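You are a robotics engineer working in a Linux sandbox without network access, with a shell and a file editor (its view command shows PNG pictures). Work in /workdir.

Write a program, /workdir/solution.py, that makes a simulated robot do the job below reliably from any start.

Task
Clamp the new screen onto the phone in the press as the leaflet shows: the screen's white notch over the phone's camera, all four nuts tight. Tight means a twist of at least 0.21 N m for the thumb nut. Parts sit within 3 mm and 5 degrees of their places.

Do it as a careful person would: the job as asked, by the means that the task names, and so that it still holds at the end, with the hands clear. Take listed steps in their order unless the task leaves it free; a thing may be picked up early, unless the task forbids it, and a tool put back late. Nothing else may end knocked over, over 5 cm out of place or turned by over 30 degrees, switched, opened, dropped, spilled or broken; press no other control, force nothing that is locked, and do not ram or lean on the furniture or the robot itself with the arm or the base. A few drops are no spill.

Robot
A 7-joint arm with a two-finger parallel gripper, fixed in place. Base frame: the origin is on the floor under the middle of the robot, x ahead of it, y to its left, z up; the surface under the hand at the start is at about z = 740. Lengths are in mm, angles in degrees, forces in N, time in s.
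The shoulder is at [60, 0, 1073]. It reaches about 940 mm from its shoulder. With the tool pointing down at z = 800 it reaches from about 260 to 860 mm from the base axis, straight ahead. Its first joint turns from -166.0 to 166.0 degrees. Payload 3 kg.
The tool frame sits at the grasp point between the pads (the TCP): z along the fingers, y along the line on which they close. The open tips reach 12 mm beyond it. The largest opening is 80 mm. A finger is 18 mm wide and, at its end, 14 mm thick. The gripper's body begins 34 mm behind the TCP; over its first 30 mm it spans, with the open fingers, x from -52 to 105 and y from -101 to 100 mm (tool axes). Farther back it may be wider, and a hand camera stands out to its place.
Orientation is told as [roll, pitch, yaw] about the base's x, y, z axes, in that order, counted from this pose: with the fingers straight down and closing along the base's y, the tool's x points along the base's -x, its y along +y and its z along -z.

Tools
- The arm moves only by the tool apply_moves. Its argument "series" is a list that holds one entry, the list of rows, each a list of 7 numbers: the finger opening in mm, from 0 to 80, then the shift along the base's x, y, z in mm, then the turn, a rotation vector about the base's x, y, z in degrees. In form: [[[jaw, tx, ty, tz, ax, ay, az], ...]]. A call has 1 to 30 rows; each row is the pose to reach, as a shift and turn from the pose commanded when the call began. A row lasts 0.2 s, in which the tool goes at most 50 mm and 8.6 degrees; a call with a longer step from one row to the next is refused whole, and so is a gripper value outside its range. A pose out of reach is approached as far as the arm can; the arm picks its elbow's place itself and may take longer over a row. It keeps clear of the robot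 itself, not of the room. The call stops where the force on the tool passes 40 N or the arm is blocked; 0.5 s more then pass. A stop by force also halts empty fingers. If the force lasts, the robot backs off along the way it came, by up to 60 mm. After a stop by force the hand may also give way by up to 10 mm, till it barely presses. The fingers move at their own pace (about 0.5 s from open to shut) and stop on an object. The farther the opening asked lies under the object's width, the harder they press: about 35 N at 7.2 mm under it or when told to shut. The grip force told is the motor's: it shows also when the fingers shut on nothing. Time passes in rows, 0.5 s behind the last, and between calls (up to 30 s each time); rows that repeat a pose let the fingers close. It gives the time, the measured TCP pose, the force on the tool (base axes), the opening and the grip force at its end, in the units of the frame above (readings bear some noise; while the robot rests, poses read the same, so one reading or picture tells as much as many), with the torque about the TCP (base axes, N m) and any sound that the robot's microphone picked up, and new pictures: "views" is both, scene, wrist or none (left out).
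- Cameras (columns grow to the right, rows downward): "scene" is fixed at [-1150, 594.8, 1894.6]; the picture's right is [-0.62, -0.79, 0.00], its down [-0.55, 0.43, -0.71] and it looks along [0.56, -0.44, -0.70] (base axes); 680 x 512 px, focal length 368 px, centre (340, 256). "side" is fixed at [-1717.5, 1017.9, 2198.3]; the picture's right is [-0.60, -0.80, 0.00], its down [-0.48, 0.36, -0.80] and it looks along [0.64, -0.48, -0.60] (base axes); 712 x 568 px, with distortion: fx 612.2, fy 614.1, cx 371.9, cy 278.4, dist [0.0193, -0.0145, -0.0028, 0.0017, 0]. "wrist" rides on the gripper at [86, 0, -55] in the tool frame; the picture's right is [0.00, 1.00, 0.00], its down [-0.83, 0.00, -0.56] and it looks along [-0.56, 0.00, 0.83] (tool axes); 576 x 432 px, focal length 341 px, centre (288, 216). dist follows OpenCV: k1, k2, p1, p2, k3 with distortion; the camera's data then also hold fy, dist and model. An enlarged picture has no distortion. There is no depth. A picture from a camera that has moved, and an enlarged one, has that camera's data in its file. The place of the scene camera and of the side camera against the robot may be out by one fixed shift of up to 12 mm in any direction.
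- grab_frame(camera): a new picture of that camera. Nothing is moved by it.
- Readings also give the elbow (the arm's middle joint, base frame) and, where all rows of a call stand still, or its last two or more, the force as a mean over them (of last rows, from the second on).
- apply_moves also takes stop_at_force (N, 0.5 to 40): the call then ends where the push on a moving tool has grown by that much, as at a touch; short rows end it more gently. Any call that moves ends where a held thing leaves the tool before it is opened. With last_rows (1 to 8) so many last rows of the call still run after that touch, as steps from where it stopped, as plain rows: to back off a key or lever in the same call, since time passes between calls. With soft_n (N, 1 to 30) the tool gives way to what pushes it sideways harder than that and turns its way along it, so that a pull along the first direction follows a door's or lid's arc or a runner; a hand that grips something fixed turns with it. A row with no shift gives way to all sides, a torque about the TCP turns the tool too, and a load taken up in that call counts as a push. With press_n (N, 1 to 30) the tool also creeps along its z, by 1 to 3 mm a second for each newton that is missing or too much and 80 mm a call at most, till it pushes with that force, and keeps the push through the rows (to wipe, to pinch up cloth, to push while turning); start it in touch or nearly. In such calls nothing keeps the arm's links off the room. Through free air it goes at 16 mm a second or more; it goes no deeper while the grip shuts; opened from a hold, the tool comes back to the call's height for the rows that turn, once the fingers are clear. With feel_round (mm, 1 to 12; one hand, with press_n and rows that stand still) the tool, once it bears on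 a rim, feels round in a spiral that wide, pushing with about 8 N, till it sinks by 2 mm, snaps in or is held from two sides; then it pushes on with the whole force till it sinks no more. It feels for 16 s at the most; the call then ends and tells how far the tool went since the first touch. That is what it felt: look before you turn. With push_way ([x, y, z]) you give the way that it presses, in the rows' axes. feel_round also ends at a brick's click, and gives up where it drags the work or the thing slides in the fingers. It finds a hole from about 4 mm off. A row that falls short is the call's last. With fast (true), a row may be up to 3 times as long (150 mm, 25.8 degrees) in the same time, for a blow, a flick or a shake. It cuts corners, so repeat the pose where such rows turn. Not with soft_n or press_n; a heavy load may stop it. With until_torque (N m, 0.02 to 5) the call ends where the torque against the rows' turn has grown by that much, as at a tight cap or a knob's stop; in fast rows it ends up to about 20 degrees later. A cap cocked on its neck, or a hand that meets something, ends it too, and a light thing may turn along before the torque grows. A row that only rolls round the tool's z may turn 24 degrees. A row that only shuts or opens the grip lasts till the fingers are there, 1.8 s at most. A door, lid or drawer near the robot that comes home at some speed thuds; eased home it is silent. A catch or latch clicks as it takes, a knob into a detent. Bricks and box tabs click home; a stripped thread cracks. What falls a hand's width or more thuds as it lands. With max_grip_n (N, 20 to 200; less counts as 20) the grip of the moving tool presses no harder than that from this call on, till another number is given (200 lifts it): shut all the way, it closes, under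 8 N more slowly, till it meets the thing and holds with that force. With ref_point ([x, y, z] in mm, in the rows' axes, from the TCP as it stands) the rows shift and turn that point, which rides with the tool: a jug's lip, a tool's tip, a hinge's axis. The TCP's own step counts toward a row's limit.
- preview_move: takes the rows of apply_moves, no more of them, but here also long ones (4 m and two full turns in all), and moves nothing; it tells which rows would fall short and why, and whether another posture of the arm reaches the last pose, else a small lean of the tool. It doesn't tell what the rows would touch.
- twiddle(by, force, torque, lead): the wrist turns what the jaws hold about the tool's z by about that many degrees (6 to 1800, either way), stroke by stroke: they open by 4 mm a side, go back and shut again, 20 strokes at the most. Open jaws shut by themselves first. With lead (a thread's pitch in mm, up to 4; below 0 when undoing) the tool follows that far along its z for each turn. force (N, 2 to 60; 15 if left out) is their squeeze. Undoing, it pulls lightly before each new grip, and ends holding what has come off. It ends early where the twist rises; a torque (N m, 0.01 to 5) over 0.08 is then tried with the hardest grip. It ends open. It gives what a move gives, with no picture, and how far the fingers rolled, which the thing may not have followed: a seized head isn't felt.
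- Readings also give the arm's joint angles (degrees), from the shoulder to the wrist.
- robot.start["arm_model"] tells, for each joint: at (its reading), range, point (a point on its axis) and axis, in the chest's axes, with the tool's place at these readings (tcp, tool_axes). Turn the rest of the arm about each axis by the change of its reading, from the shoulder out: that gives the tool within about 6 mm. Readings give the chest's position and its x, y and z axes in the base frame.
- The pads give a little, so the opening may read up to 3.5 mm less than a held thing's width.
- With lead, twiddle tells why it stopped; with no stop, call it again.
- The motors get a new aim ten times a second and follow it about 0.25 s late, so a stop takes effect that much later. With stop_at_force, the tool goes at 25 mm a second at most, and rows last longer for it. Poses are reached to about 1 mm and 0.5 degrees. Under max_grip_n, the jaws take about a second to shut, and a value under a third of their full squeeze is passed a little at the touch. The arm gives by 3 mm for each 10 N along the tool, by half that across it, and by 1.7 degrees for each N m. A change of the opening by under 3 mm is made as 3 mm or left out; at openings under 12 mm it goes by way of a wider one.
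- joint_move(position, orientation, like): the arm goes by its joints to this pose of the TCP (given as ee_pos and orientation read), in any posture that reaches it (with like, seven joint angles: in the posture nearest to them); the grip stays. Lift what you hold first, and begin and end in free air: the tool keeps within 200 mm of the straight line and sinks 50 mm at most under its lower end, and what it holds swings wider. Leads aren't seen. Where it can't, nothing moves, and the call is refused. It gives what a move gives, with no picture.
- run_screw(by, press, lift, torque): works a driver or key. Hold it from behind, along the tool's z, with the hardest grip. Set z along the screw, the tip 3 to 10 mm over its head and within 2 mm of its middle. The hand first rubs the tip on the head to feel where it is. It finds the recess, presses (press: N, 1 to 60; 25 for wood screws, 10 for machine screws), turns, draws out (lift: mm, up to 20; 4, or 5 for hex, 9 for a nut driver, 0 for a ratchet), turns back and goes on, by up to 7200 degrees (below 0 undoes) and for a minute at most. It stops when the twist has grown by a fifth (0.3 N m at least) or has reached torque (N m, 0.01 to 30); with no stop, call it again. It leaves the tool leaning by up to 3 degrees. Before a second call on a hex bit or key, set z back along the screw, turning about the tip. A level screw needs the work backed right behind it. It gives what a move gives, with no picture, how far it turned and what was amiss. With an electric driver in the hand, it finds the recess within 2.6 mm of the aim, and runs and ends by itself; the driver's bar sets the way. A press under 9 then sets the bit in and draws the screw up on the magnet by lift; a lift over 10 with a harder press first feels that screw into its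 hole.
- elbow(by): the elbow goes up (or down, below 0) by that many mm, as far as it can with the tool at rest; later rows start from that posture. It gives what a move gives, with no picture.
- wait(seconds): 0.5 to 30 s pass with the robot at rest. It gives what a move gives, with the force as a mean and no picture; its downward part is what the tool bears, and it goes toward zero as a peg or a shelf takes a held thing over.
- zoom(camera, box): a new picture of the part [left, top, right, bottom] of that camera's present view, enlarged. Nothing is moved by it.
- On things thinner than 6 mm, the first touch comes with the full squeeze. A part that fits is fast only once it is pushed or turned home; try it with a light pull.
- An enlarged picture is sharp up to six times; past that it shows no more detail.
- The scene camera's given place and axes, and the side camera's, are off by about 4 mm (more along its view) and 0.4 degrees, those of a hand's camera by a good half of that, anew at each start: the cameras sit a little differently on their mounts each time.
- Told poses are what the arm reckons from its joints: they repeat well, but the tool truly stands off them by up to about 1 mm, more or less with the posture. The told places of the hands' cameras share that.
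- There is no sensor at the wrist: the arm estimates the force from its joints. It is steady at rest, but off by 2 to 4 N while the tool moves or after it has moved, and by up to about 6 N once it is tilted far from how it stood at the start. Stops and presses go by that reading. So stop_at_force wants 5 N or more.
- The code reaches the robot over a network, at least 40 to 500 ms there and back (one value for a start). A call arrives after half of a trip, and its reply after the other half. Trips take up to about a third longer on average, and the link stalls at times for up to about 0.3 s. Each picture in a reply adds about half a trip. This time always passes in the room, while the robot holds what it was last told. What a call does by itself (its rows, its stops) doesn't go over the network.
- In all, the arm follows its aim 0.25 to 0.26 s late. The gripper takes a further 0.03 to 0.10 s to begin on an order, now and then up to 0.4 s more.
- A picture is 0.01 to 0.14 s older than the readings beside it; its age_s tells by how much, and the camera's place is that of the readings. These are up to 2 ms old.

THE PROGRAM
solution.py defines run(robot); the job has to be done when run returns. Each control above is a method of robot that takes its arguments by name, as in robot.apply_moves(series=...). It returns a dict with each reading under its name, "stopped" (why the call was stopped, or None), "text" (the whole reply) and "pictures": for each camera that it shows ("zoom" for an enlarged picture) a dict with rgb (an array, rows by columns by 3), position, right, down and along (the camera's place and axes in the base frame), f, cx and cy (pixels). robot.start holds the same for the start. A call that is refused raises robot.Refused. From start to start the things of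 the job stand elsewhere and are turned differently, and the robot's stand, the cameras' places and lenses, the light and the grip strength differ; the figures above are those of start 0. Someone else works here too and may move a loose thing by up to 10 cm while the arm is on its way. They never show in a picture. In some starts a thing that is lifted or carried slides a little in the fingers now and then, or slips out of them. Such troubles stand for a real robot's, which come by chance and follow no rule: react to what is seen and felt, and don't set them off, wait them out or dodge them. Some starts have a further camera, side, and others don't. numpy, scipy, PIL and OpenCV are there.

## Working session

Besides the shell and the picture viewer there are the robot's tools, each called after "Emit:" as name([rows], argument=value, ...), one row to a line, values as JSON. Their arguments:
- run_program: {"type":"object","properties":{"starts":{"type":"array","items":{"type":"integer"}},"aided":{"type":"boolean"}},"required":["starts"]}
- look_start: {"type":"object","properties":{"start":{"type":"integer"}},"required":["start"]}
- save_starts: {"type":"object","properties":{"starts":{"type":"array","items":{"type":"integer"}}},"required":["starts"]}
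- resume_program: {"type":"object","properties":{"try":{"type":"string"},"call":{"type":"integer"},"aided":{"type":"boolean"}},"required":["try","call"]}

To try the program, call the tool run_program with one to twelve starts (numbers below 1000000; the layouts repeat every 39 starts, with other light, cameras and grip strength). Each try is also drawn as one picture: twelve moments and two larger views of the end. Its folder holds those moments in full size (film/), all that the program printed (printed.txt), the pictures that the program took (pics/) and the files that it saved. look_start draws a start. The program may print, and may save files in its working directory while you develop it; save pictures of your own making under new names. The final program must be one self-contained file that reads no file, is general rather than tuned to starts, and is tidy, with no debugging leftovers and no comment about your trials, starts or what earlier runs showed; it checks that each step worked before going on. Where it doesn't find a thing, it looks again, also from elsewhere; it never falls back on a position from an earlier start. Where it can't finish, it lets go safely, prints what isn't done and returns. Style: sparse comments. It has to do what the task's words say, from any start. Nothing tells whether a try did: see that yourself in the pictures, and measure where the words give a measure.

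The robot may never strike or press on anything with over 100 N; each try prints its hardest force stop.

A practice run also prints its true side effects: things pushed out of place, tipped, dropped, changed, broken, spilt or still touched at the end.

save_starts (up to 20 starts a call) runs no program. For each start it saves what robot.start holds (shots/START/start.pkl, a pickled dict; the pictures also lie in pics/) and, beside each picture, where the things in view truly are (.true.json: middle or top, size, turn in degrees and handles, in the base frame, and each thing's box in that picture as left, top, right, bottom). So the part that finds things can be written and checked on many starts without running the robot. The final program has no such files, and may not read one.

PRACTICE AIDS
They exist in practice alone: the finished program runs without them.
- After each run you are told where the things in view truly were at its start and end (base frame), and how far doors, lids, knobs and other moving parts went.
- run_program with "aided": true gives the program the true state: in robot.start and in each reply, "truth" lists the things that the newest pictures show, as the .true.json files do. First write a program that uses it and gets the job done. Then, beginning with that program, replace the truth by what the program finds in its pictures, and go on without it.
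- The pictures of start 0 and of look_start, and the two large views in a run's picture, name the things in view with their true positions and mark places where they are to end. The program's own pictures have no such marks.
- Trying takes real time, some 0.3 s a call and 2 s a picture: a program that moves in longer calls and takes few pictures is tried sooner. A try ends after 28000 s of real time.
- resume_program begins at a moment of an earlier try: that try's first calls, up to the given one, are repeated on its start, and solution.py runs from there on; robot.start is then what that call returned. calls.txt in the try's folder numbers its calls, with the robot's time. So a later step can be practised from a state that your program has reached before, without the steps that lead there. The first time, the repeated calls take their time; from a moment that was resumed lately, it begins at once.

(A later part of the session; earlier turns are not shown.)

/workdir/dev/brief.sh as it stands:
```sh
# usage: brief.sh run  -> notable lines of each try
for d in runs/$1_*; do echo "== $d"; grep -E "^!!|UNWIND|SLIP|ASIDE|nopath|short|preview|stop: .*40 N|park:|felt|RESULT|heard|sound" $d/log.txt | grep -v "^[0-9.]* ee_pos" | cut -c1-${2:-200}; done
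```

```bash
cd /workdir && ls && ls src dev && wc -l src/* && cat build.sh final.sh && sh dev/brief.sh 042 | head -150
```

```text
build.sh
dev
final.sh
pics
runs
shots
solution.py
src
start0
tmp
dev:
brief.sh
drop.py
e1.py
e2.py
e3.py
e4.py
ed.py
g1.py
g2.py
g3.py
geo.py
h1.py
h2.py
h3.py
h4.py
h5.py
h6.py
h7.py
h8.py
h9.py
hooks.py
lay.py
lib.py
mkres.sh
mont.py
nu.py
rec.py
res.py
short.sh
show.py
st.py
sum.py
t1.py
t2.py
t3.py
t4.py
t5.py
t6.py
tq.py
u1.py
u2.py
u3.py
v1.py
v2.py
v3.py
v4.py
v5.py
v6.py
v7.py
v8.py
w1.py
w2.py
z.py

src:
a_geometry.py
b_vision.py
c_arm.py
d_plan.py
e_job.py
  320 src/a_geometry.py
  374 src/b_vision.py
  157 src/c_arm.py
  174 src/d_plan.py
  684 src/e_job.py
 1709 total
cat src/a_geometry.py src/b_vision.py src/c_arm.py src/d_plan.py src/e_job.py "$@" > solution.py
cat src/a_geometry.py src/b_vision.py src/c_arm.py src/d_plan.py src/e_job.py | grep -Ev "^\s*(if .*: )?note\(" > solution.py
python3 -c "import ast;ast.parse(open('solution.py').read())" && grep -n "[^.]note(" solution.py
== runs/042_start234
0.0 UNWIND [26.1, -16.4, 70.0, 128.0, 18.0, 59.2, 85.7]
71.4 SLIP [157.8 465.2 815.7] w 37.5 DEV: the held thing left the tool
!! Trying again: the corner guide slipped out of the fingers.
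RESULT corner guide ok 82
140.8 SLIP [133.4 616.9 792.5] w 37.5 DEV: the held thing left the tool
!! Trying again: the corner guide slipped out of the fingers.
RESULT corner guide ok 73
214.5 SLIP [266.2 502.4 827.1] w 37.5 DEV: the held thing left the tool
!! Trying again: the corner guide slipped out of the fingers.
249.2   park: match 1.00 at [299.02 584.42 760.38] moved [0. 0. 0.] [0. 0. 0.]  #34
285.4   park: match 1.00 at [277.78 563.23 757.38] moved [0. 0. 0.] [0. 0. 0.]  #38
298.7 UNWIND [124.4, 70.9, -57.8, 87.9, 12.9, 74.4, -64.6]
RESULT corner guide ok 142
358.0     heard: thud, thud
358.0 SLIP [ 16.7 499.8 787.8] w 37.5 DEV: the held thing left the tool
!! Trying again: the corner guide slipped out of the fingers.
615.3 UNWIND [104.4, -25.5, -54.9, 148.0, -42.0, 45.2, -111.9]
!! RESULT corner guide STUCK: no corner guide was found
!! Stopped: no corner guide was found.
!! Not done: 1 x corner guide to put in, 1 x phone to put in, 1 x screen to put in, 1 x press pad to put in, 2 x clamp bridge to put in, 4 x thumb nut to put in, 4 x thumb nut to tighten.
== runs/042_start237
85.2 SLIP [487.7  95.9 828.4] w 37.6 DEV: the held thing left the tool
!! Trying again: the corner guide slipped out of the fingers.
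103.8 ASIDE [-14.6   13.67   0.  ] top True tilt 180 cost 23.1 at [467.51 125.14 785.35]
!! Trying again: the corner guide was not seen where it had been.
184.1   park: match 1.00 at [452.99 153.31 757.12] moved [0. 0. 0.] [0. 0. 0.] err [-10.01  22.31  -1.88] yaw 65 tilt 90 #20
RESULT corner guide ok 195
272.9 SLIP [438.2 162.4 815.7] w 37.6 DEV: the held thing left the tool
!! Trying again: the corner guide slipped out of the fingers.
RESULT corner guide ok 92
361.9 SLIP [429.3 265.3 795.3] w 37.4 DEV: the held thing left the tool
!! Trying again: the corner guide slipped out of the fingers.
RESULT corner guide ok 94
460.4 SLIP [439.8  90.9 832.7] w 37.4 DEV: the held thing left the tool
!! Trying again: the corner guide slipped out of the fingers.
462.4 UNWIND [-40.0, -8.2, 56.2, 157.4, 15.7, 28.3, -89.0]
509.1   park: match 1.00 at [452.99 153.31 760.12] moved [0. 0. 0.] [0. 0. 0.]  #50
527.8 UNWIND [87.7, -8.9, -65.0, 137.9, -11.1, 65.6, 0.3]
550.2   park: match 1.00 at [452.99 153.31 757.12] moved [0. 0. 0.] [0. 0. 0.] err [-0.01  0.31 -1.88] yaw 122 tilt 90 #53
RESULT corner guide ok 175
607.8 UNWIND [59.5, 25.1, -54.1, 113.8, 12.5, 69.7, -31.8]
635.9 SLIP [478.6  30.2 862.1] w 67.0 DEV: the held thing left the tool
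!! Trying again: the phone slipped out of the fingers.
847.3 ASIDE [ 2.35 -9.72  0.  ] top True tilt 180 cost 100.1 at [315.78 243.52 816.04]
865.6 ASIDE [ 2.19 -9.76  0.  ] top True tilt 164 cost 102.1 at [315.77 235.84 818.64]
884.4 ASIDE [  3.99 -19.6    0.  ] top True tilt 180 cost 104.6 at [312.96 223.79 816.69]
906.7 ASIDE [  3.06 -19.76   0.  ] top True tilt 180 cost 102.9 at [313.86 204.11 816.8 ]
935.1 ASIDE [  3.16 -29.83   0.  ] top True tilt 148 cost 100.1 at [318.15 187.93 819.68]
954.4 ASIDE [ 10.42 -17.07   0.  ] top True tilt 172 cost 100.1 at [314.13 155.11 817.94]
974.2 ASIDE [  9.61 -17.54   0.  ] top True tilt 172 cost 103.2 at [315.05 139.71 818.3 ]
996.0 UNWIND [85.3, -21.6, -72.4, 167.9, -41.8, 34.4, -155.3]
!! Trying again: the phone was not seen where it had been.
1301.9 ASIDE [-9.65 -2.62  0.  ] top True tilt 180 cost 100.1 at [636.41 156.21 815.43]
1321.4 ASIDE [-9.66 -2.58  0.  ] top True tilt 164 cost 102.1 at [632.02 152.82 819.61]
1342.0 ASIDE [-9.68 -2.5   0.  ] top True tilt 164 cost 104.1 at [638.08 149.44 822.27]
1362.2 ASIDE [-9.69 -2.47  0.  ] top True tilt 148 cost 104.1 at [627.66 144.58 825.61]
1384.4 ASIDE [-9.7  -2.44  0.  ] top True tilt 180 cost 108.6 at [633.57 144.05 825.14]
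1408.8 ASIDE [-9.71 -2.4   0.  ] top True tilt 156 cost 106.5 at [633.01 136.93 830.02]
1433.1 ASIDE [-9.71 -2.37  0.  ] top True tilt 172 cost 108.9 at [629.52 139.19 832.09]
1463.0 ASIDE [-9.72 -2.34  0.  ] top True tilt 148 cost 106.1 at [636.96 138.73 836.56]
1483.0 ASIDE [-9.73 -2.29  0.  ] top True tilt 172 cost 108.9 at [632.31 134.68 837.73]
1512.3 ASIDE [-9.74 -2.26  0.  ] top True tilt 140 cost 104.5 at [631.29 124.54 841.96]
1537.2 ASIDE [-9.75 -2.23  0.  ] top True tilt 140 cost 104.9 at [620.32 128.12 844.2 ]
!! Trying again: the phone was not seen where it had been.
1586.6 ASIDE [-9.92 -1.25  0.  ] top True tilt 180 cost 100.1 at [636.43  72.75 814.55]
1619.3 ASIDE [-9.92 -1.23  0.  ] top True tilt 164 cost 102.1 at [631.74  71.12 819.18]
1641.1 ASIDE [-9.93 -1.2   0.  ] top True tilt 164 cost 104.1 at [637.53  69.97 822.98]
1661.7 ASIDE [-9.92 -1.23  0.  ] top True tilt 180 cost 108.6 at [633.95  70.93 822.96]
1686.6 ASIDE [-9.93 -1.19  0.  ] top True tilt 148 cost 106.1 at [639.19  69.28 829.02]
1709.0 ASIDE [-9.92 -1.25  0.  ] top True tilt 180 cost 110.9 at [632.64  72.16 829.49]
1738.9 ASIDE [-9.92 -1.23  0.  ] top True tilt 148 cost 102.1 at [624.73  70.16 834.89]
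!! Trying again: the phone was not seen where it had been.
!! RESULT phone STUCK: the phone could not be put in its place
!! Stopped: the phone could not be put in its place.
!! Not done: 1 x phone to put in, 1 x screen to put in, 1 x press pad to put in, 2 x clamp bridge to put in, 4 x thumb nut to put in, 4 x thumb nut to tighten.
== runs/042_start240
71.6 SLIP [289.6 588.7 822.8] w 37.5 DEV: the held thing left the tool
!! Trying again: the corner guide slipped out of the fingers.
RESULT corner guide ok 94
156.1 SLIP [390.3 521.9 829.1] w 37.5 DEV: the held thing left the tool
!! Trying again: the corner guide slipped out of the fingers.
198.7   park: match 1.00 at [202.75 523.07 759.81] moved [0. 0. 0.] [0. 0. 0.]  #25
!! Trying again: the corner guide is not where it was.
264.7   park: match 1.00 at [181.7  544.44 756.81] moved [0. 0. 0.] [0. 0. 0.]  #32
RESULT corner guide ok 179
335.1 SLIP [309.9 610.8 832.2] w 37.5 DEV: the held thing left the tool
!! Trying again: the corner guide slipped out of the fingers.
342.2 UNWIND [112.1, 33.0, -52.9, 97.3, 39.3, 72.2, 49.6]
392.2   felt: off [-0.46 -0.31 -0.11] [-0.18 -0.03 -0.11] F [1.4, 0.1, -0.9] w 25.5 32.9 q7 -42.5 stopped in row 6: it sank and bears again, or is held from two sides; 
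RESULT corner guide ok 84
414.5   park: match 1.00 at [ 97.84 672.38 756.81] moved [0. 0. 0.] [0. 0. 0.] err [-8.16 14.38  0.81] yaw 133 tilt 0 #49
453.7 SLIP [413.8 520.4 832. ] w 37.5 DEV: the held thing left the tool
!! Trying again: the corner guide slipped out of the fingers.
496.7   park: match 1.00 at [457.96 605.94 759.81] moved [0. 0. 0.] [0. 0. 0.]  #56
528.4   park: match 1.00 at [541.5  435.58 756.81] moved [0. 0. 0.] [0. 0. 0.]  #59
RESULT corner guide ok 178
600.2 SLIP [367.6 560.3 837.9] w 67.2 DEV: the held thing left the tool
!! Trying again: the phone slipped out of the fingers.
642.6   park: match 1.00 at [244.85 480.31 751.31] moved [0. 0. 0.] [0. 0. 0.]  #71
RESULT phone ok 116
713.2 SLIP [324.4 594.6 828.9] w 65.1 DEV: the held thing left the tool
!! Trying again: the screen slipped out of the fingers.
RESULT screen ok 76
792.8 SLIP [374.6 558.5 831.7] w 65.4 DEV: the held thing left the tool
!! Trying again: the press pad slipped out of the fingers.
809.6 ASIDE [ 82.88 -35.08   0.  ] top True tilt 180 cost 83.8 at [452.85 503.88 795.44]
843.0 ASIDE [ 19.11 -46.21   0.  ] top True tilt 156 cost 6.6 at [453.32 503.94 771.44]
RESULT press pad ok 156
948.0 SLIP [388.2 494.3 838.1] w 33.0 DEV: the held thing left the tool
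!! Trying again: the clamp bridge slipped out of the fingers.
RESULT clamp bridge ok 87
1034.4 SLIP [449.3 464.4 826.1] w 33.3 DEV: the held thing left the tool
!! Trying again: the clamp bridge slipped out of the fingers.
RESULT clamp bridge ok 84
1098.2 UNWIND [82.4, 19.6, -53.3, 118.3, 9.6, 68.2, -24.9]
1126.7 SLIP [316.9 568.2 828.6] w 37.5 DEV: the held thing left the tool
!! Trying again: the thumb nut slipped out of the fingers.
1181.2   park: match 1.00 at [202.75 523.07 760.81] moved [0. 0. 0.] [0. 0. 0.]  #121
1225.4   park: match 1.00 at [202.75 523.07 754.31] moved [0. 0. 0.] [0. 0. 0.] err [-1.25 -2.93 -4.69] yaw 14 tilt 90 #124
!! Trying again: the thumb nut has moved in the fingers.
1266.2   park: match 1.00 at [499.4  478.34 754.31] moved [0. 0. 0.] [0. 0. 0.]  #129
RESULT thumb nut ok 240
1360.2 SLIP [415.3 559.8 830.1] w 38.1 DEV: the held thing left the tool
!! Trying again: the thumb nut slipped out of the fingers.
RESULT thumb nut ok 109
1469.7 SLIP [397.8 598.3 844.3] w 37.5 DEV: the held thing left the tool
!! Trying again: the thumb nut slipped out of the fingers.
RESULT thumb nut ok 99
1566.5 SLIP [391.8 439.2 817.8] w 37.5 DEV: the held thing left the tool
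!! Trying again: the thumb nut slipped out of the fingers.
RESULT thumb nut ok 92
!! Not done: 4 x thumb nut to tighten.
== runs/042_start243
74.7 SLIP [340.7 562.3 834.5] w 37.5 DEV: the held thing left the tool
!! Trying again: the corner guide slipped out of the fingers.
!! Trying again: the corner guide is not where it was.
143.6   park: match 1.00 at [178.31 557.57 759.12] moved [0. 0. 0.] [0. 0. 0.]  #21
!! Trying again: the corner guide was not seen where it had been.
197.0   park: match 1.00 at [135.89 557.58 756.12] moved [0. 0. 0.] [0. 0. 0.]  #27
RESULT corner guide ok 204
265.0 SLIP [193.7 671.7 802.5] w 37.5 DEV: the held thing left the tool
!! Trying again: the corner guide slipped out of the fingers.
RESULT corner guide ok 75
340.0 SLIP [ 19.9 759.3 792.1] w 37.5 DEV: the held thing left the tool
!! Trying again: the corner guide slipped out of the fingers.
RESULT corner guide ok 79
424.4 SLIP [398.3 575.6 834.5] w 37.2 DEV: the held thing left the tool
!! Trying again: the corner guide slipped out of the fingers.
465.3   park: match 1.00 at [326.79 366.64 759.12] moved [0. 0. 0.] [0. 0. 0.]  #58
```

```bash
cd /workdir && cat src/a_geometry.py
```

```text
"""Builds the screen press as its leaflet shows: guides, phone, screen, pad, bridges, nuts.

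Parts are found by fitting edge models to pictures from the wrist camera. Lengths are in mm,
angles in degrees, and poses are 4 x 4 matrices in the base frame.
"""
from collections import namedtuple
from functools import cached_property
from itertools import product

import cv2
import numpy as np
from scipy import fft, ndimage
from scipy.spatial import ConvexHull
from scipy.spatial.transform import Rotation

BENCH_Z = 740.0
SHOULDER = np.array([60.0, 0.0, 1073.0])
DOWN = np.diag([-1.0, 1.0, -1.0])
QUADRANTS = ((1, 1), (-1, -1), (-1, 1), (1, -1))


class Stuck(Exception):
    """The job cannot go on."""


class Mishap(Exception):
    """A step did not work and is to be tried again."""


# Poses

def turn(x=0.0, y=0.0, z=0.0):
    return Rotation.from_rotvec([x, y, z], degrees=True).as_matrix()


def pose(at=(0, 0, 0), axes=None, yaw=0.0):
    result = np.eye(4)
    result[:3, :3] = turn(z=yaw) @ (np.eye(3) if axes is None else axes)
    result[:3, 3] = at
    return result


def inverse(frame):
    return pose(-frame[:3, 3] @ frame[:3, :3], frame[:3, :3].T)


def apply(frame, points):
    return np.asarray(points, float) @ frame[:3, :3].T + frame[:3, 3]


def shifted(frame, shift):
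    return pose(frame[:3, 3] + shift, frame[:3, :3])


def raised(frame, height):
    return shifted(frame, (0, 0, height))


def nudged(frame, change, axes, pivot):
    """Shifts a pose and turns it about a pivot; the change is told along the given axes."""
    spin = turn(*(axes @ change[3:]))
    return pose(spin @ (frame[:3, 3] - pivot) + pivot + axes @ change[:3], spin @ frame[:3, :3])


def rotvec(axes):
    return Rotation.from_matrix(axes).as_rotvec(degrees=True)


def change_to(end, start):
    """The shift and the rotation vector that lead from one pose to another."""
    return np.r_[end[:3, 3] - start[:3, 3], rotvec(end[:3, :3] @ start[:3, :3].T)]


def apart(a, b):
    """Distance and angle between two poses."""
    return np.linalg.norm(change_to(a, b).reshape(2, 3), axis=1)


def bearing(vector):
    return np.degrees(np.arctan2(vector[1], vector[0]))


def tilt(frame):
    return np.degrees(np.arccos(np.clip(frame[2, 2], -1, 1)))


def wrap(angle, low=-180.0):
    return (angle - low) % 360 + low


# Models of the parts

def line(a, b, gap):
    """Samples of a straight edge, as rows of point and direction."""
    a, b = np.array(a, float), np.array(b, float)
    length = np.linalg.norm(b - a)
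    count = max(1, round(length / gap) - 1)
    share = np.arange(1, count + 1)[:, None] / (count + 1)
    return np.c_[a + share * (b - a), np.tile((b - a) / length, (count, 1))]


def chain(corners, z, gap):
    return np.vstack([line((*a, z), (*b, z), gap) for a, b in zip(corners, corners[1:])])


def oblong(x, y, z, half_x, half_y, gap, corner=0.0):
    sides = [line((x + corner - half_x, y + s * half_y, z), (x - corner + half_x, y + s * half_y, z), gap)
             for s in (1, -1)]
    ends = [line((x + s * half_x, y + corner - half_y, z), (x + s * half_x, y - corner + half_y, z), gap)
            for s in (1, -1)]
    return np.vstack(sides + ends)


def circle(x, y, z, radius, count):
    angle = np.arange(count) * 2 * np.pi / count
    cos, sin, zero = np.cos(angle), np.sin(angle), np.zeros(count)
    return np.c_[x + radius * cos, y + radius * sin, z + zero, -sin, cos, zero]


def uprights(corners, low, high, gap):
    return np.vstack([line((*corner, low), (*corner, high), gap) for corner in corners])


def moved_edges(frame, edges):
    return np.c_[apply(frame, edges[:, :3]), edges[:, 3:] @ frame[:3, :3].T]


def block(xs, ys, zs):
    return np.array(list(product(xs, ys, zs)), float)


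def drum(x, y, radius, zs):
    return np.vstack([circle(x, y, z, radius, 24)[:, :3] for z in zs])


def slab(half_x, half_y, height, corner):
    return np.vstack([drum(i * (half_x - corner), j * (half_y - corner), corner, (0, height))
                      for i, j in QUADRANTS])


def faces_of(solid):
    """Planes of a convex solid, as rows of outward normal and offset."""
    return np.unique(ConvexHull(solid).equations.round(4), axis=0)


def skin_of(solid, gap):
    """Points spread over the surface of a convex solid."""
    points = []
    for a, b, c in solid[ConvexHull(solid).simplices]:
        count = int(max(map(np.linalg.norm, (b - a, c - a, c - b))) / gap) + 1
        i, j = np.triu_indices(count + 1)
        points.append(a + (np.outer(i, b - a) + np.outer(count - j, c - a)) / count)
    points = np.vstack(points)
    return points[np.unique((points / gap).round(), axis=0, return_index=True)[1]]


class Shape:
    """A kind of thing, standing on z = 0: its convex solids and the edges that show in pictures."""

    def __init__(self, name, solids, edges, outline_z, period=360, colour=None, gap=2.0):
        self.name, self.solids, self.edges = name, solids, np.vstack(edges)
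        self.outline_z, self.period, self.colour, self.gap = outline_z, period, colour, gap
        self.faces = [faces_of(solid) for solid in solids]
        corners = np.vstack(solids)
        self.corners = block(*zip(corners.min(0), corners.max(0)))
        self.middle = self.corners.mean(0)
        self.height = corners[:, 2].max()
        self.radius = np.linalg.norm((corners - self.middle)[:, :2], axis=1).max()

    @cached_property
    def skin(self):
        return np.vstack([skin_of(solid, self.gap) for solid in self.solids])


def is_red(r, g, b):
    return (r > 1.5 * g) & (r > 1.5 * b)


def is_blue(r, g, b):
    return (b > 1.9 * r) & (b > 1.25 * g)


def is_yellow(r, g, b):
    return (r > 1.7 * b) & (g > 1.6 * b) & (r < 1.5 * g)


def guide_shape():
    arm = np.vstack([block((-13, 0), (0, 13), (0, 16.5)), block((-13, 0), (2.2, 13), (20,))])
    half = np.vstack([
        chain([(13, 13), (-13, 13), (-13, 2.2), (0, 2.2)], 20, 1.5),
        chain([(13, 13), (-13, 13), (-13, 0), (0, 0)], 0, 2.5),
        chain([(10.25, 10.25), (2.75, 10.25), (2.75, 2.75)], 20, 1.0),
        chain([(11.5, 11.5), (1.5, 11.5), (1.5, 1.5)], 0, 1.0),
        chain([(-13, 0), (0, 0)], 16.5, 2.5), line((-13, 0, 16.5), (-13, 2.2, 20), 1.0),
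        uprights([(-13, 13)], 0, 20, 2.0), uprights([(-13, 0)], 0, 16.5, 2.0)])
    return Shape("corner guide", [block((0, 13), (0, 13), (0, 20)), arm, arm[:, [1, 0, 2]]],
                 [half, half[:, [1, 0, 2, 4, 3, 5]], uprights([(13, 13)], 0, 20, 2.0)], 20, colour=is_red)


def bridge_shape():
    legs = [block((s * 34, s * 50), (-8, 8), (0, 22)) for s in (1, -1)]
    edges = [oblong(0, 0, 31.9, 51.8, 10.8, 3), oblong(0, 0, 22.1, 51.9, 10.9, 5),
             uprights(product((-51.9, 51.9), (-10.9, 10.9)), 22, 32, 3)]
    for s, leg in zip((1, -1), legs):
        edges += [circle(s * 42, 0, 32, 4.7, 20), oblong(s * 42, 0, 0, 8, 8, 4), uprights(leg[::2, :2], 0, 22, 4)]
    return Shape("clamp bridge", [block((-52, 52), (-11, 11), (22, 32))] + legs, edges, 32, 180, is_blue)


def pad_shape(width):
    return Shape("press pad", [slab(60, width / 2, 10, 7)],
                 [oblong(0, 0, z, 59.8, width / 2 - 0.2, 3, 7) for z in (0.5, 9.6)], 10, 180, is_yellow)


def base_shape():
    solids, edges = [block((-85, 85), (-55, 55), (0, PLATE))], [oblong(0, 0, 11.8, 84.6, 54.7, 4)]
    for i, j in QUADRANTS:
        x, y = PEG * (i, j)
        solids.append(np.vstack([block((x - 3.5, x + 3.5), (y - 3.5, y + 3.5), (PLATE, PEG_TOP - 2)),
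                                 block((x - 2.1, x + 2.1), (y - 2.1, y + 2.1), (PEG_TOP,))]))
        edges.append(oblong(x, y, PEG_TOP, 2.13, 2.13, 1.0))
        x, y = STUD * (i, j)
        solids.append(np.vstack([drum(x, y, 4, (PLATE, STUD_TOP - 1.5)), drum(x, y, 3, (STUD_TOP,))]))
        edges.append(circle(x, y, STUD_TOP, 2.96, 20))
    return Shape("press base", solids, edges, PLATE, 180)


def with_parts(shape, parts):
    """The shape with the parts as one; they are posed in its frame."""
    return Shape(shape.name, shape.solids + [apply(part.pose, solid) for part in parts for solid in part.shape.solids],
                 [shape.edges] + [moved_edges(part.pose, part.shape.edges[::2]) for part in parts], shape.outline_z)


def leaflet_shape():
    lean = pose((0, 0, -2), turn(x=61))
    edges = np.vstack([oblong(0, 150, 0, 210, 150, 12), oblong(0, 137, 0, 202, 129, 12)])
    return Shape("leaflet", [apply(lean, block((-210, 210), (0, 300), (-3, 0)))],
                 [moved_edges(lean, edges)], 0, gap=12.0)


PLATE, PEG_TOP, STUD_TOP, THREAD_PITCH = 12.0, 23.0, 54.0, 1.25
PEG, STUD = np.array([67.1, 35.1]), np.array([26.0, 42.0])
MAT_SIZE, MAT_HEIGHT, REST_HEIGHT = np.array([429.0, 174.5]), 6.0, 8.0

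GUIDE, PAD, BRIDGE, BASE, LEAFLET = guide_shape(), pad_shape(56), bridge_shape(), base_shape(), leaflet_shape()
PHONE = Shape("phone", [slab(60, 28, 9, 7)], [
    oblong(0, 0, 9, 58.05, 26.05, 4, 6), oblong(0, 0, 9, 55.5, 23.45, 4, 4),
    oblong(-11.5, 0, 9, 30.2, 19.85, 3, 2), oblong(45.9, 0, 9, 8.8, 11.45, 1.5, 4),
    circle(45.8, 0, 9, 5.75, 20)], 9)
SCREEN = Shape("screen", [slab(60, 28, 2, 7)], [
    oblong(0, 0, 1.3, 60, 28, 3, 7), circle(52.2, 0, 2, 2.7, 16), chain([(45.9, -7), (45.9, 7)], 2, 0.8),
    chain([(50, 11), (59, 11), (59, -11), (50, -11)], 2, 0.8)], 1.5)
NUT = Shape("thumb nut", [drum(0, 0, 14, (4, 15)), drum(0, 0, 9, (0, 4))],
            [circle(0, 0, z, radius, 40) for z, radius in ((15, 4.3), (15, 14), (4, 14), (0, 9), (0, 4.3))], 15, 0)
RESTS = Shape("screen rests", [block((-30, 30), (-16, 16), (-REST_HEIGHT, 0))], [np.empty((0, 6))], 0)
MAT = Shape("mat", [block(*zip(-MAT_SIZE, MAT_SIZE), (-MAT_HEIGHT, 0))], [oblong(0, 0, 0, *MAT_SIZE, 8, 8)],
            0, 180, gap=50.0)
SLABS = (PHONE, SCREEN, PAD)
# The other pose in which a part looks much the same.
REVERSED = {PHONE: pose(yaw=180), SCREEN: pose(yaw=180), NUT: pose((0, 0, NUT.height), turn(x=180)),
            GUIDE: pose((0, 0, GUIDE.height), turn(x=180), 90)}


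class Thing:
    def __init__(self, shape, frame, match=1.0):
        self.shape, self.pose, self.match = shape, frame, match

    @property
    def merit(self):
        """The match, less a little for lying tipped over, which is the less likely."""
        return self.match - 0.04 * (self.pose[2, 2] < 0.7)

    @property
    def middle(self):
        return apply(self.pose, self.shape.middle)

    @property
    def corners(self):
        return apply(self.pose, self.shape.corners)

    @property
    def skin(self):
        return apply(self.pose, self.shape.skin)

    @property
    def bottom(self):
        return apply(self.pose, np.vstack(self.shape.solids))[:, 2].min()

    def either_way(self):
        return [self] + [Thing(self.shape, self.pose @ way) for shape, way in REVERSED.items() if shape is self.shape]

    def resembles(self, other):
        """Tells whether the two lie much alike, leaving aside turns that change nothing."""
        axes = (self.pose[:3, :3] * other.pose[:3, :3]).sum(0)
        along = {0: 1, 180: abs(axes[0]), 360: axes[0]}[self.shape.period]
        return np.linalg.norm(self.middle - other.middle) < 4 and min(along, axes[2]) > 0.97

    def overlaps(self, other, margin):
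        cores = np.vstack([0.75 * solid + 0.25 * solid.mean(0) for solid in self.shape.solids]
                          + [solid.mean(0) for solid in self.shape.solids if margin > 0])
        points = apply(inverse(other.pose) @ self.pose, cores)
        return any(((points @ faces[:, :3].T + faces[:, 3]).max(1) < margin).any() for faces in other.shape.faces)

    def clashes(self, other):
        twin = self.shape is other.shape and np.linalg.norm(self.middle - other.middle) < 12
        return twin or self.overlaps(other, 1) or other.overlaps(self, 1)


def off_mat(mat, points, margin=0.0):
    return (np.abs(apply(inverse(mat.pose), points)[:, :2]) > MAT_SIZE + margin).any(1)


def hand_blocks(jaw):
    """Boxes round the fingers, the hand, its camera and the wrist, in the tool frame."""
    boxes = [((-22, 22), (-102, 102), (-70, -34)), ((-32, 32), (-102, 102), (-115, -70)),
             ((-53, -30), (-17, 17), (-83, -45)), ((75, 109), (-14, 14), (-83, -48)),
             ((-55, 55), (-90, 90), (-230, -115))]
    for side in (1, -1):
        for half, near, far, zs in ((9, 0, 14.5, (-6, 12)), (10.5, 5, 21, (-16, -6)), (10.5, 5, 26, (-34, -16))):
            boxes.append(((-half, half), sorted((side * (jaw / 2 + near), side * (jaw / 2 + far))), zs))
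    return np.array(boxes, float)
```

```bash
cd /workdir && cat src/b_vision.py
```

```text
# Pictures

FIXED = 1e-3  # as a spread: this coordinate is known


class View:
    """A picture, with the hand as it stood then; mount is the correction to the camera's told pose."""

    def __init__(self, picture, tool, jaw, mount=np.eye(4)):
        axes = np.array([picture["right"], picture["down"], picture["along"]]).T
        self.told = pose(picture["position"], Rotation.from_matrix(axes).as_matrix())
        self.rgb, self.focus = picture["rgb"], picture["f"]
        self.centre = np.array([picture["cx"], picture["cy"]]) - 0.5
        self.size = np.array(self.rgb.shape[1::-1])
        self.tool, self.mount = tool, mount
        self.fingers = [block(*box) for box in hand_blocks(jaw)[5:]]
        self.finger_faces = [faces_of(finger) for finger in self.fingers]
        self.tones = {}

    @property
    def camera(self):
        return self.told @ self.mount

    def project(self, points):
        local = apply(inverse(self.camera), points)
        depth = np.maximum(local[..., 2], 1e-3)
        return local[..., :2] / depth[..., None] * self.focus + self.centre, depth

    def holds(self, pixels, margin):
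        return ((pixels > margin) & (pixels < self.size - 1 - margin)).all(-1)

    def tone(self, blur):
        """The picture on a log scale, so that edges count alike in light and shade."""
        level = max(0, round(2 * np.log2(blur / 0.7)))
        if level not in self.tones:
            tone = 150 * np.log(self.rgb.astype(np.float32) + 40)
            self.tones[level] = cv2.GaussianBlur(tone, (0, 0), 0.7 * 2 ** (level / 2))
        return self.tones[level]

    def clear_of(self, solids, margin):
        """A mask of the pixels that lie more than the margin away from the solids."""
        mask = np.ones(self.rgb.shape[:2], np.uint8)
        for solid in solids:
            pixels = self.project(solid)[0].clip(-9999, 9999)
            cv2.fillConvexPoly(mask, cv2.convexHull(pixels.astype(np.int32)), 0)
        return cv2.erode(mask, np.ones((2 * margin + 1,) * 2, np.uint8), borderValue=0)

    @cached_property
    def free_of_fingers(self):
        return self.clear_of([apply(self.tool, finger) for finger in self.fingers], 10)

    def shows(self, thing):
        pixels = self.project(thing.corners)[0]
        return self.holds(pixels, 0).all() and sample(self.free_of_fingers, pixels[None]).all()

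    def sees(self, thing, others=()):
        """Tells which of a thing's edge samples are in the picture and hidden by nothing."""
        points, eye = apply(thing.pose, thing.shape.edges[:, :3]), self.camera[:3, 3]
        seen = self.holds(self.project(points)[0], 4)
        covers = [(thing.pose, thing.shape.faces, -0.45), (self.tool, self.finger_faces, 1.5)]
        covers += [(other.pose, other.shape.faces, 0.5) for other in others if other is not thing]
        for frame, solids, margin in covers:
            back = inverse(frame)
            start, end = apply(back, points), apply(back, eye)
            for faces in solids:
                seen &= ~pierces(start, end, faces, margin)
        return seen


def pierces(start, end, faces, margin):
    """Tells which lines from the start points to the end point pass through a convex solid."""
    here = start @ faces[:, :3].T + faces[:, 3] - margin
    slope = (end - start) @ faces[:, :3].T + 1e-9
    share = -here / slope
    return np.where(slope < 0, share, 0).max(1).clip(0) < np.where(slope > 0, share, 1).min(1)


def sample(image, pixels):
    pixels = pixels.astype(np.float32)
    return cv2.remap(image, pixels[..., 0], pixels[..., 1], cv2.INTER_LINEAR, borderMode=cv2.BORDER_REPLICATE)


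class Trace:
    """How strongly the picture changes across each visible edge sample, within reach of it."""

    def __init__(self, view, thing, others, reach):
        edges = thing.shape.edges[view.sees(thing, others)]
        self.view, self.points = view, apply(thing.pose, edges[:, :3])
        if len(edges) == 0:
            return
        pixels, depth = view.project(self.points)
        along = view.project(self.points + 0.01 * edges[:, 3:] @ thing.pose[:3, :3].T)[0] - pixels
        along /= np.linalg.norm(along, axis=1)[:, None] + 1e-12
        across = along[:, ::-1] * (1, -1)
        self.pixel = np.median(depth) / view.focus
        stride = max(0.5, reach / self.pixel / 14)
        self.step, self.half = stride * self.pixel, 14
        scan = pixels[:, None] + across[:, None] * (np.arange(-15, 16) * stride)[:, None]
        side = along[:, None] * 2.5 * stride
        left, middle, right = (sample(view.tone(stride), scan + k * side) for k in (-1, 0, 1))
        mean = (left + middle + right) / 3
        change = np.linalg.norm(mean[:, 2:] - mean[:, :-2], axis=2)
        self.change = np.maximum(change - 0.3 * np.linalg.norm(right - left, axis=2)[:, 1:-1], 0)
        self.change *= view.holds(scan[:, 1:-1], 1)
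        self.strength = self.change ** 2 / (self.change ** 2 + (2.5 + 2 * np.percentile(change, 30)) ** 2)
        # How far a sample moves across its edge, as the picture shows it, when it is shifted by 1 mm.
        inward = -(across * (pixels - view.centre)).sum(1) / view.focus
        self.gain = np.c_[across, inward] @ view.camera[:3, :3].T * (np.median(depth) / depth)[:, None]

    def slopes(self, axes, pivot):
        return np.c_[self.gain @ axes, np.radians(np.cross(self.points - pivot, self.gain)) @ axes]

    def score(self, offsets, blur):
        ridge = ndimage.gaussian_filter1d(self.strength, blur, axis=1, mode="constant")
        ridge -= ndimage.gaussian_filter1d(self.strength, 2 * blur + 3, axis=1, mode="nearest") / 2
        index = np.rint(offsets / self.step + self.half).astype(int).clip(0, 2 * self.half)
        return ridge[np.arange(len(ridge)), index].sum(-1)

    def nearest(self, width):
        """The offset of the likeliest edge at each sample, and how far it can be trusted."""
        a, b, c = self.change[:, :-2], self.change[:, 1:-1], self.change[:, 2:]
        offsets = np.arange(1 - self.half, self.half) + (a - c) / np.minimum(2 * (a - 2 * b + c), -1e-6)
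        offsets *= self.step
        strength = self.strength[:, 1:-1] * ((b > a) & (b >= c))
        best = np.arange(len(b)), np.argmax(strength * b ** 0.3 / (1 + (offsets / width) ** 2), 1)
        return offsets[best], strength[best] * (strength[best] > 0.4)


def traces(views, thing, others, reach):
    found = (Trace(view, thing, others, reach) for view in views)
    return [trace for trace in found if len(trace.points) >= 10]


def fit(thing, views, spread, others=(), axes=np.eye(3)):
    """Moves a model onto the pictures' edges; spread tells how far it may be off along the axes."""
    spread, pivot = np.array(spread, float), thing.middle
    random = np.random.default_rng(0)
    change, scale = np.zeros(6), 1.0
    reach = 2.2 * np.hypot(spread[:3].max(), np.radians(spread[3:].max()) * thing.shape.radius)
    moved = Thing(thing.shape, thing.pose, 0.0)
    others = [other for other in others if other is not thing]
    while reach * scale > 1.5:
        found = traces(views, moved, others, reach * scale)
        if not found:
            return moved
        slopes = [trace.slopes(axes, moved.middle) for trace in found]
        count = sum(map(len, slopes))
        tries = random.normal(size=(1500, 6)) * spread * scale
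        for blur in (1.6, 1.1, 0.8, 0.6):
            score = sum(trace.score(tries @ slope.T, blur) for trace, slope in zip(found, slopes)) / count
            score -= 0.002 * (((change + tries) / spread) ** 2).sum(1)
            best = tries[np.argsort(-score)[:30]]
            tries = np.repeat(best, 20, 0) + random.normal(size=(600, 6)) * spread * scale * blur / 6
            tries[0] = best[0]
        change += best[0]
        moved.pose = nudged(thing.pose, change, axes, pivot)
        scale /= 2.5
    for width in (2.0, 1.2, 1.0, 1.0):
        found = traces(views, moved, others, 1.5)
        if not found:
            return moved
        normal, pull, hits = np.diag(spread ** -2.0), -change / spread ** 2, []
        for trace in found:
            near = max(0.2, 0.7 * trace.pixel)
            offsets, trust = trace.nearest(width * near)
            slope = trace.slopes(axes, moved.middle)
            weight = trust / (1 + (offsets / (width * near)) ** 2) ** 2 / near ** 2
            normal += slope.T * weight @ slope
            pull += slope.T * weight @ offsets
            hits.append((trust > 0) & (np.abs(offsets) < 2 * near))
        change += np.linalg.solve(normal, pull)
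        moved.pose = nudged(thing.pose, change, axes, pivot)
    hits = np.concatenate(hits)
    moved.match = hits.sum() / max(len(hits), min(0.25 * len(thing.shape.edges), 70))
    return moved


def recognise(guess, views, others, floor, even):
    """Fits a part near a guess; it may also lie the other way round or, on an uneven floor, lean."""
    shape, spread = guess.shape, [3, 3, 1.5, FIXED, FIXED, 4]
    flat = pose(guess.middle, yaw=bearing(guess.pose[:3, 0])) @ pose(-shape.middle)
    if even and flat[2, 3] < floor + 4:
        flat[2, 3], spread[2] = floor, 0.15
    level = best_of(fit(way, views, spread, others) for way in Thing(shape, flat).either_way())
    leaning = [fit(way, views, (2, 2, 2, 3, 3, 3), others) for way in guess.either_way() if tilt(guess.pose) > 2]
    for other_way in leaning[1:]:  # a toppled part looks much the same both ways, so a change needs clear evidence
        other_way.match -= 0.1 * (other_way.match < leaning[0].match + 0.1)
    if not even and 0.35 < level.match < 0.92 and all(thing.match < level.match + 0.06 for thing in leaning):
        lean = np.degrees(np.arctan(MAT_HEIGHT / shape.radius))
        frames = [nudged(level.pose, np.r_[0, 0, -1, turn(z=way) @ (lean, 0, 0)], np.eye(3), level.middle)
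                  for way in range(0, 360, 60)]
        leaning += [fit(Thing(shape, frame), views, (4, 4, 3, *[lean / 2.5] * 3), others) for frame in frames]
    best = best_of([level] + [thing for thing in leaning
                              if thing.match > max(level.match + 0.06, 0.65) and thing.bottom > floor - 6])
    sight = np.mean([view.camera[:3, 3] for view in views], 0) - best.middle
    return Thing(shape, shifted(best.pose, sight / sight[2] * max(0, floor - 0.5 - best.bottom)),
                 best.match * (best.match > 0.55 and genuine(best, views)))


def genuine(thing, views):
    """Tells whether a part has its kind's colour; the screen has to be told from the phone by its plain face."""
    if thing.shape is SCREEN:
        frames = [thing.pose @ pose((0, 0, SCREEN.height - PHONE.height), yaw=yaw) for yaw in (0, 180)]
        return all(fit(Thing(PHONE, frame), views, (2, 2, 2, 1, 1, 1)).match < 0.75 for frame in frames)
    if thing.shape.colour is None:
        return True
    points = apply(thing.pose, np.vstack([(solid + solid.mean(0)) / 2 for solid in thing.shape.solids]))
    return any(thing.shape.colour(*sample(view.rgb, view.project(points)[0][None])[0].T.astype(float)).mean() > 0.4
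               for view in views)


def best_of(things):
    return max(things, key=lambda thing: thing.merit, default=None)


def calibrate(base, views):
    """Corrects the camera's mount, which the views share, and the base's pose together."""
    spread = np.array([9, 9, 9, 0.02, 0.02, 9, 2, 2, 2, 0.25, 0.25, 0.25])
    start, pivot, change = base.pose, base.middle, np.zeros(12)
    sights = []
    for view in views:
        seen = fit(base, [view], (3, 3, 2, 0.3, 0.3, 1))
        if seen.match > 0.5:
            trace = Trace(view, seen, (), 1.5)
            offsets, trust = trace.nearest(0.3)
            sights.append((view, trace, apply(inverse(seen.pose), trace.points), view.camera,
                           offsets, trust / (1 + (offsets / 0.2) ** 2) ** 2))
    if len(sights) < 4:
        return False
    for _ in range(5):
        normal, pull = np.diag(spread ** -2.0), -change / spread ** 2
        for view, trace, points, camera, offsets, trust in sights:
            now = apply(camera @ inverse(view.camera) @ base.pose, points)
            miss = offsets + (trace.gain * (trace.points - now)).sum(1)
            slope = np.c_[trace.slopes(np.eye(3), base.middle), -trace.slopes(camera[:3, :3], camera[:3, 3])]
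            normal += slope.T * trust @ slope
            pull += slope.T * trust @ miss
        change += np.linalg.solve(normal, pull)
        base.pose = nudged(start, change[:6], np.eye(3), pivot)
        views[0].mount[:] = pose(change[6:9], turn(*change[9:]))
    return True


def plan_view(views, area, half, z, cell):
    """Edge directions (as doubled angles) and colours on a level patch round the area's pose."""
    xs, ys = (np.arange(-h, h, cell) for h in half)
    points = apply(area, np.stack(np.broadcast_arrays(xs, ys[:, None], 0.0), -1))
    points[..., 2] = z
    edges, colours, total = 0, 0, 1e-3
    for view in views:
        pixels, depth = view.project(points)
        usable = sample(view.free_of_fingers, pixels) * view.holds(pixels, 2) * (depth > 30)
        if not usable.any():
            continue
        usable = cv2.erode(usable.astype(np.uint8), np.ones((3, 3), np.uint8))
        weight = usable * (np.abs(view.camera[2, 3] - z) / np.linalg.norm(points - view.camera[:3, 3], axis=2)) ** 6
        tone = sample(view.tone(0.5 * cell * view.focus / np.median(depth[usable > 0]) + 0.1), pixels)
        slope = cv2.Sobel(tone, -1, 1, 0) + 1j * cv2.Sobel(tone, -1, 0, 1)
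        square = (slope ** 2).sum(2)
        edges = edges + weight * square / (np.abs(square) + 40.0 ** 2)
        colours = colours + weight[..., None] * sample(view.rgb, pixels)
        total = total + weight
    return points, edges / total + np.zeros(points.shape[:2]), colours / np.atleast_3d(total) + np.zeros(points.shape)


def candidates(shape, views, area, half, floor, count):
    """The likeliest poses of a thing that stands on the floor's height, by the outline of its top."""
    cell = float(np.clip(shape.radius / 30, 1.0, 5.0))
    points, edges, colours = plan_view(views, area, np.add(half, shape.radius), floor + shape.outline_z, cell)
    outline = shape.edges[np.abs(shape.edges[:, 2] - shape.outline_z) < 0.6]
    spectrum = fft.fft2(edges.astype(np.complex64))
    best, yaws = np.full(edges.shape, -1.0), np.zeros(edges.shape)
    for yaw in np.arange(0, shape.period or 1, np.degrees(1.5 * cell / shape.radius)):
        spin = np.exp(1j * np.radians(yaw))
        places = (outline[:, 0] + 1j * outline[:, 1]) * spin / cell
        stencil = np.zeros(edges.shape, np.complex64)
        np.add.at(stencil, (np.rint(places.imag).astype(int), np.rint(places.real).astype(int)),
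                  -((outline[:, 3] + 1j * outline[:, 4]) * spin) ** 2 / len(outline))
        score = fft.ifft2(spectrum * fft.fft2(stencil).conj()).real
        yaws[score > best] = yaw
        best = np.maximum(best, score)
    if shape.colour:
        coloured = shape.colour(*colours.transpose(2, 0, 1)).astype(np.float32)
        best *= cv2.blur(coloured, (int(20 / cell),) * 2) > 0.3
    border = int(shape.radius / cell)
    best[:border] = best[-border:] = best[:, :border] = best[:, -border:] = 0
    peaks = np.argwhere((best == ndimage.maximum_filter(best, int(min(shape.radius, 20) / cell) | 1)) & (best > 0.15))
    peaks = sorted(map(tuple, peaks), key=lambda peak: -best[peak])[:count]
    return [Thing(shape, pose((*points[peak][:2], floor), area[:3, :3], yaws[peak]), best[peak]) for peak in peaks]


class Clues:
    """The edges and the colour in a picture that no known thing accounts for."""

    def __init__(self, view, shape, others):
        self.view, tone = view, view.tone(1.0)
        slope = np.sqrt(((cv2.Sobel(tone, -1, 1, 0) + 1j * cv2.Sobel(tone, -1, 0, 1)) ** 2).sum(2))
        edges = cv2.Canny(slope.real.astype(np.int16), slope.imag.astype(np.int16), 30, 60, L2gradient=True)
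        edges *= view.free_of_fingers
        for other in others:
            for edge in moved_edges(other.pose, other.shape.edges[view.sees(other, others)]):
                ends = view.project(edge[:3] + np.outer((-2, 2), edge[3:]))[0].round().astype(int)
                cv2.line(edges, *ends.tolist(), 0, 3)
        way = np.angle(slope * 1j)
        self.distances = np.array([
            cv2.distanceTransform(((edges == 0) | (np.abs(np.sin(way - k * np.pi / 8)) > 0.33)).astype(np.uint8),
                                  cv2.DIST_L2, 3) for k in range(8)])
        self.colour = np.zeros(edges.shape, np.float32)
        if shape.colour:
            alike = [apply(other.pose, solid) for other in others if other.shape is shape for solid in shape.solids]
            coloured = shape.colour(*view.rgb.transpose(2, 0, 1).astype(float)) * view.clear_of(alike, 2)
            self.colour = cv2.GaussianBlur(coloured.astype(np.float32), (0, 0), 3)


def tumbled(shape, views, place, floor, others):
    """Rough poses of a part that may lie in any attitude near the place, by a random search."""
    random, clues = np.random.default_rng(0), [Clues(view, shape, others) for view in views]
    sparse = np.unique((shape.edges[:, :3] * 6 / shape.radius).round(), axis=0, return_index=True)[1]
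    edges = shape.edges[random.permutation(sparse)[:60]]
    ways = np.array([way / np.linalg.norm(way) for way in block(*[range(-2, 3)] * 3) if np.abs(way).max() == 2])
    shown = np.array([~np.any([pierces(edges[:, :3], 300 * way, faces, -0.45) for faces in shape.faces], 0)
                      for way in ways])
    points = (edges[:, :3] - shape.middle).T.astype(np.float32)
    directions = edges[:, 3:].T.astype(np.float32)

    def rate(middles, spins, slack):
        total = 0
        for clue in clues:
            view, back = clue.view, inverse(clue.view.camera)
            axes, at = (back[:3, :3] @ spins).astype(np.float32), apply(back, middles).astype(np.float32)
            (x, y, z), (dx, dy, dz) = ((axes @ points + at[..., None]).swapaxes(0, 1),
                                       (axes @ directions).swapaxes(0, 1))
            column, row = ((v / z * view.focus + centre).clip(0, size - 1).round().astype(int)
                           for v, centre, size in zip((x, y), view.centre.tolist(), view.size.tolist()))
            way = (np.arctan2(dy * z - y * dz, dx * z - x * dz) * (8 / np.pi)).round().astype(int) % 8
            seen = shown[(-(at[:, None] @ axes)[:, 0] @ ways.T).argmax(1)]
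            near = 1 / (1 + (clue.distances[way, row, column] * z / (view.focus * slack)) ** 2)
            total = total + (near * seen).sum(1) / (seen.sum(1) + 3) + clue.colour[row, column].mean(1)
        return total * (np.abs(spins[:, 2, 2]) > 0.35 if shape in SLABS else 1)

    def drawn(count):
        leans = random.normal(size=(count, 3)) * (1, 1, 0) * random.choice((3, 15, 40, 100), (count, 1))
        spins = (Rotation.from_rotvec(leans, degrees=True)
                 * Rotation.from_rotvec(np.outer(random.uniform(0, 7, count), (0, 0, 1)))).as_matrix()
        heights = random.uniform(-25, 50, count).clip(0) - (spins[:, 2] @ points).min(1)
        return np.c_[place[:2] + random.normal(size=(count, 2)) * 45, floor + heights], spins

    coarse, batches = 2 + shape.radius / 15, []
    for _ in range(60):
        middles, spins = drawn(5000)
        best = np.argsort(-rate(middles, spins, coarse))[:50]
        batches.append((middles[best], spins[best]))
    middles, spins = map(np.concatenate, zip(*batches))
    for slack, keep in zip(np.geomspace(coarse, 1.2, 4), (1500, 800, 500, 500)):
        score = rate(middles, spins, slack)
        for _ in range(40):
            steps = random.normal(size=(len(score), 6)) * slack * random.uniform(0.1, 1, (len(score), 1))
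            moved = middles + steps[:, :3]
            turned = Rotation.from_rotvec(steps[:, 3:] * 1.5 / shape.radius).as_matrix() @ spins
            trial = rate(moved, turned, slack)
            better = trial > score
            middles[better], spins[better], score[better] = moved[better], turned[better], trial[better]
        best = np.argsort(-score)[:keep]
        middles, spins = middles[best], spins[best]
    found = []
    for middle, spin in zip(middles, spins):
        if shape is PAD and spin[2, 2] < 0:
            spin = spin @ turn(x=180)
        thing = Thing(shape, pose(middle, spin) @ pose(-shape.middle))
        if len(found) < 15 and not any(thing.resembles(other) for other in found):
            found.append(thing)
    return found
```

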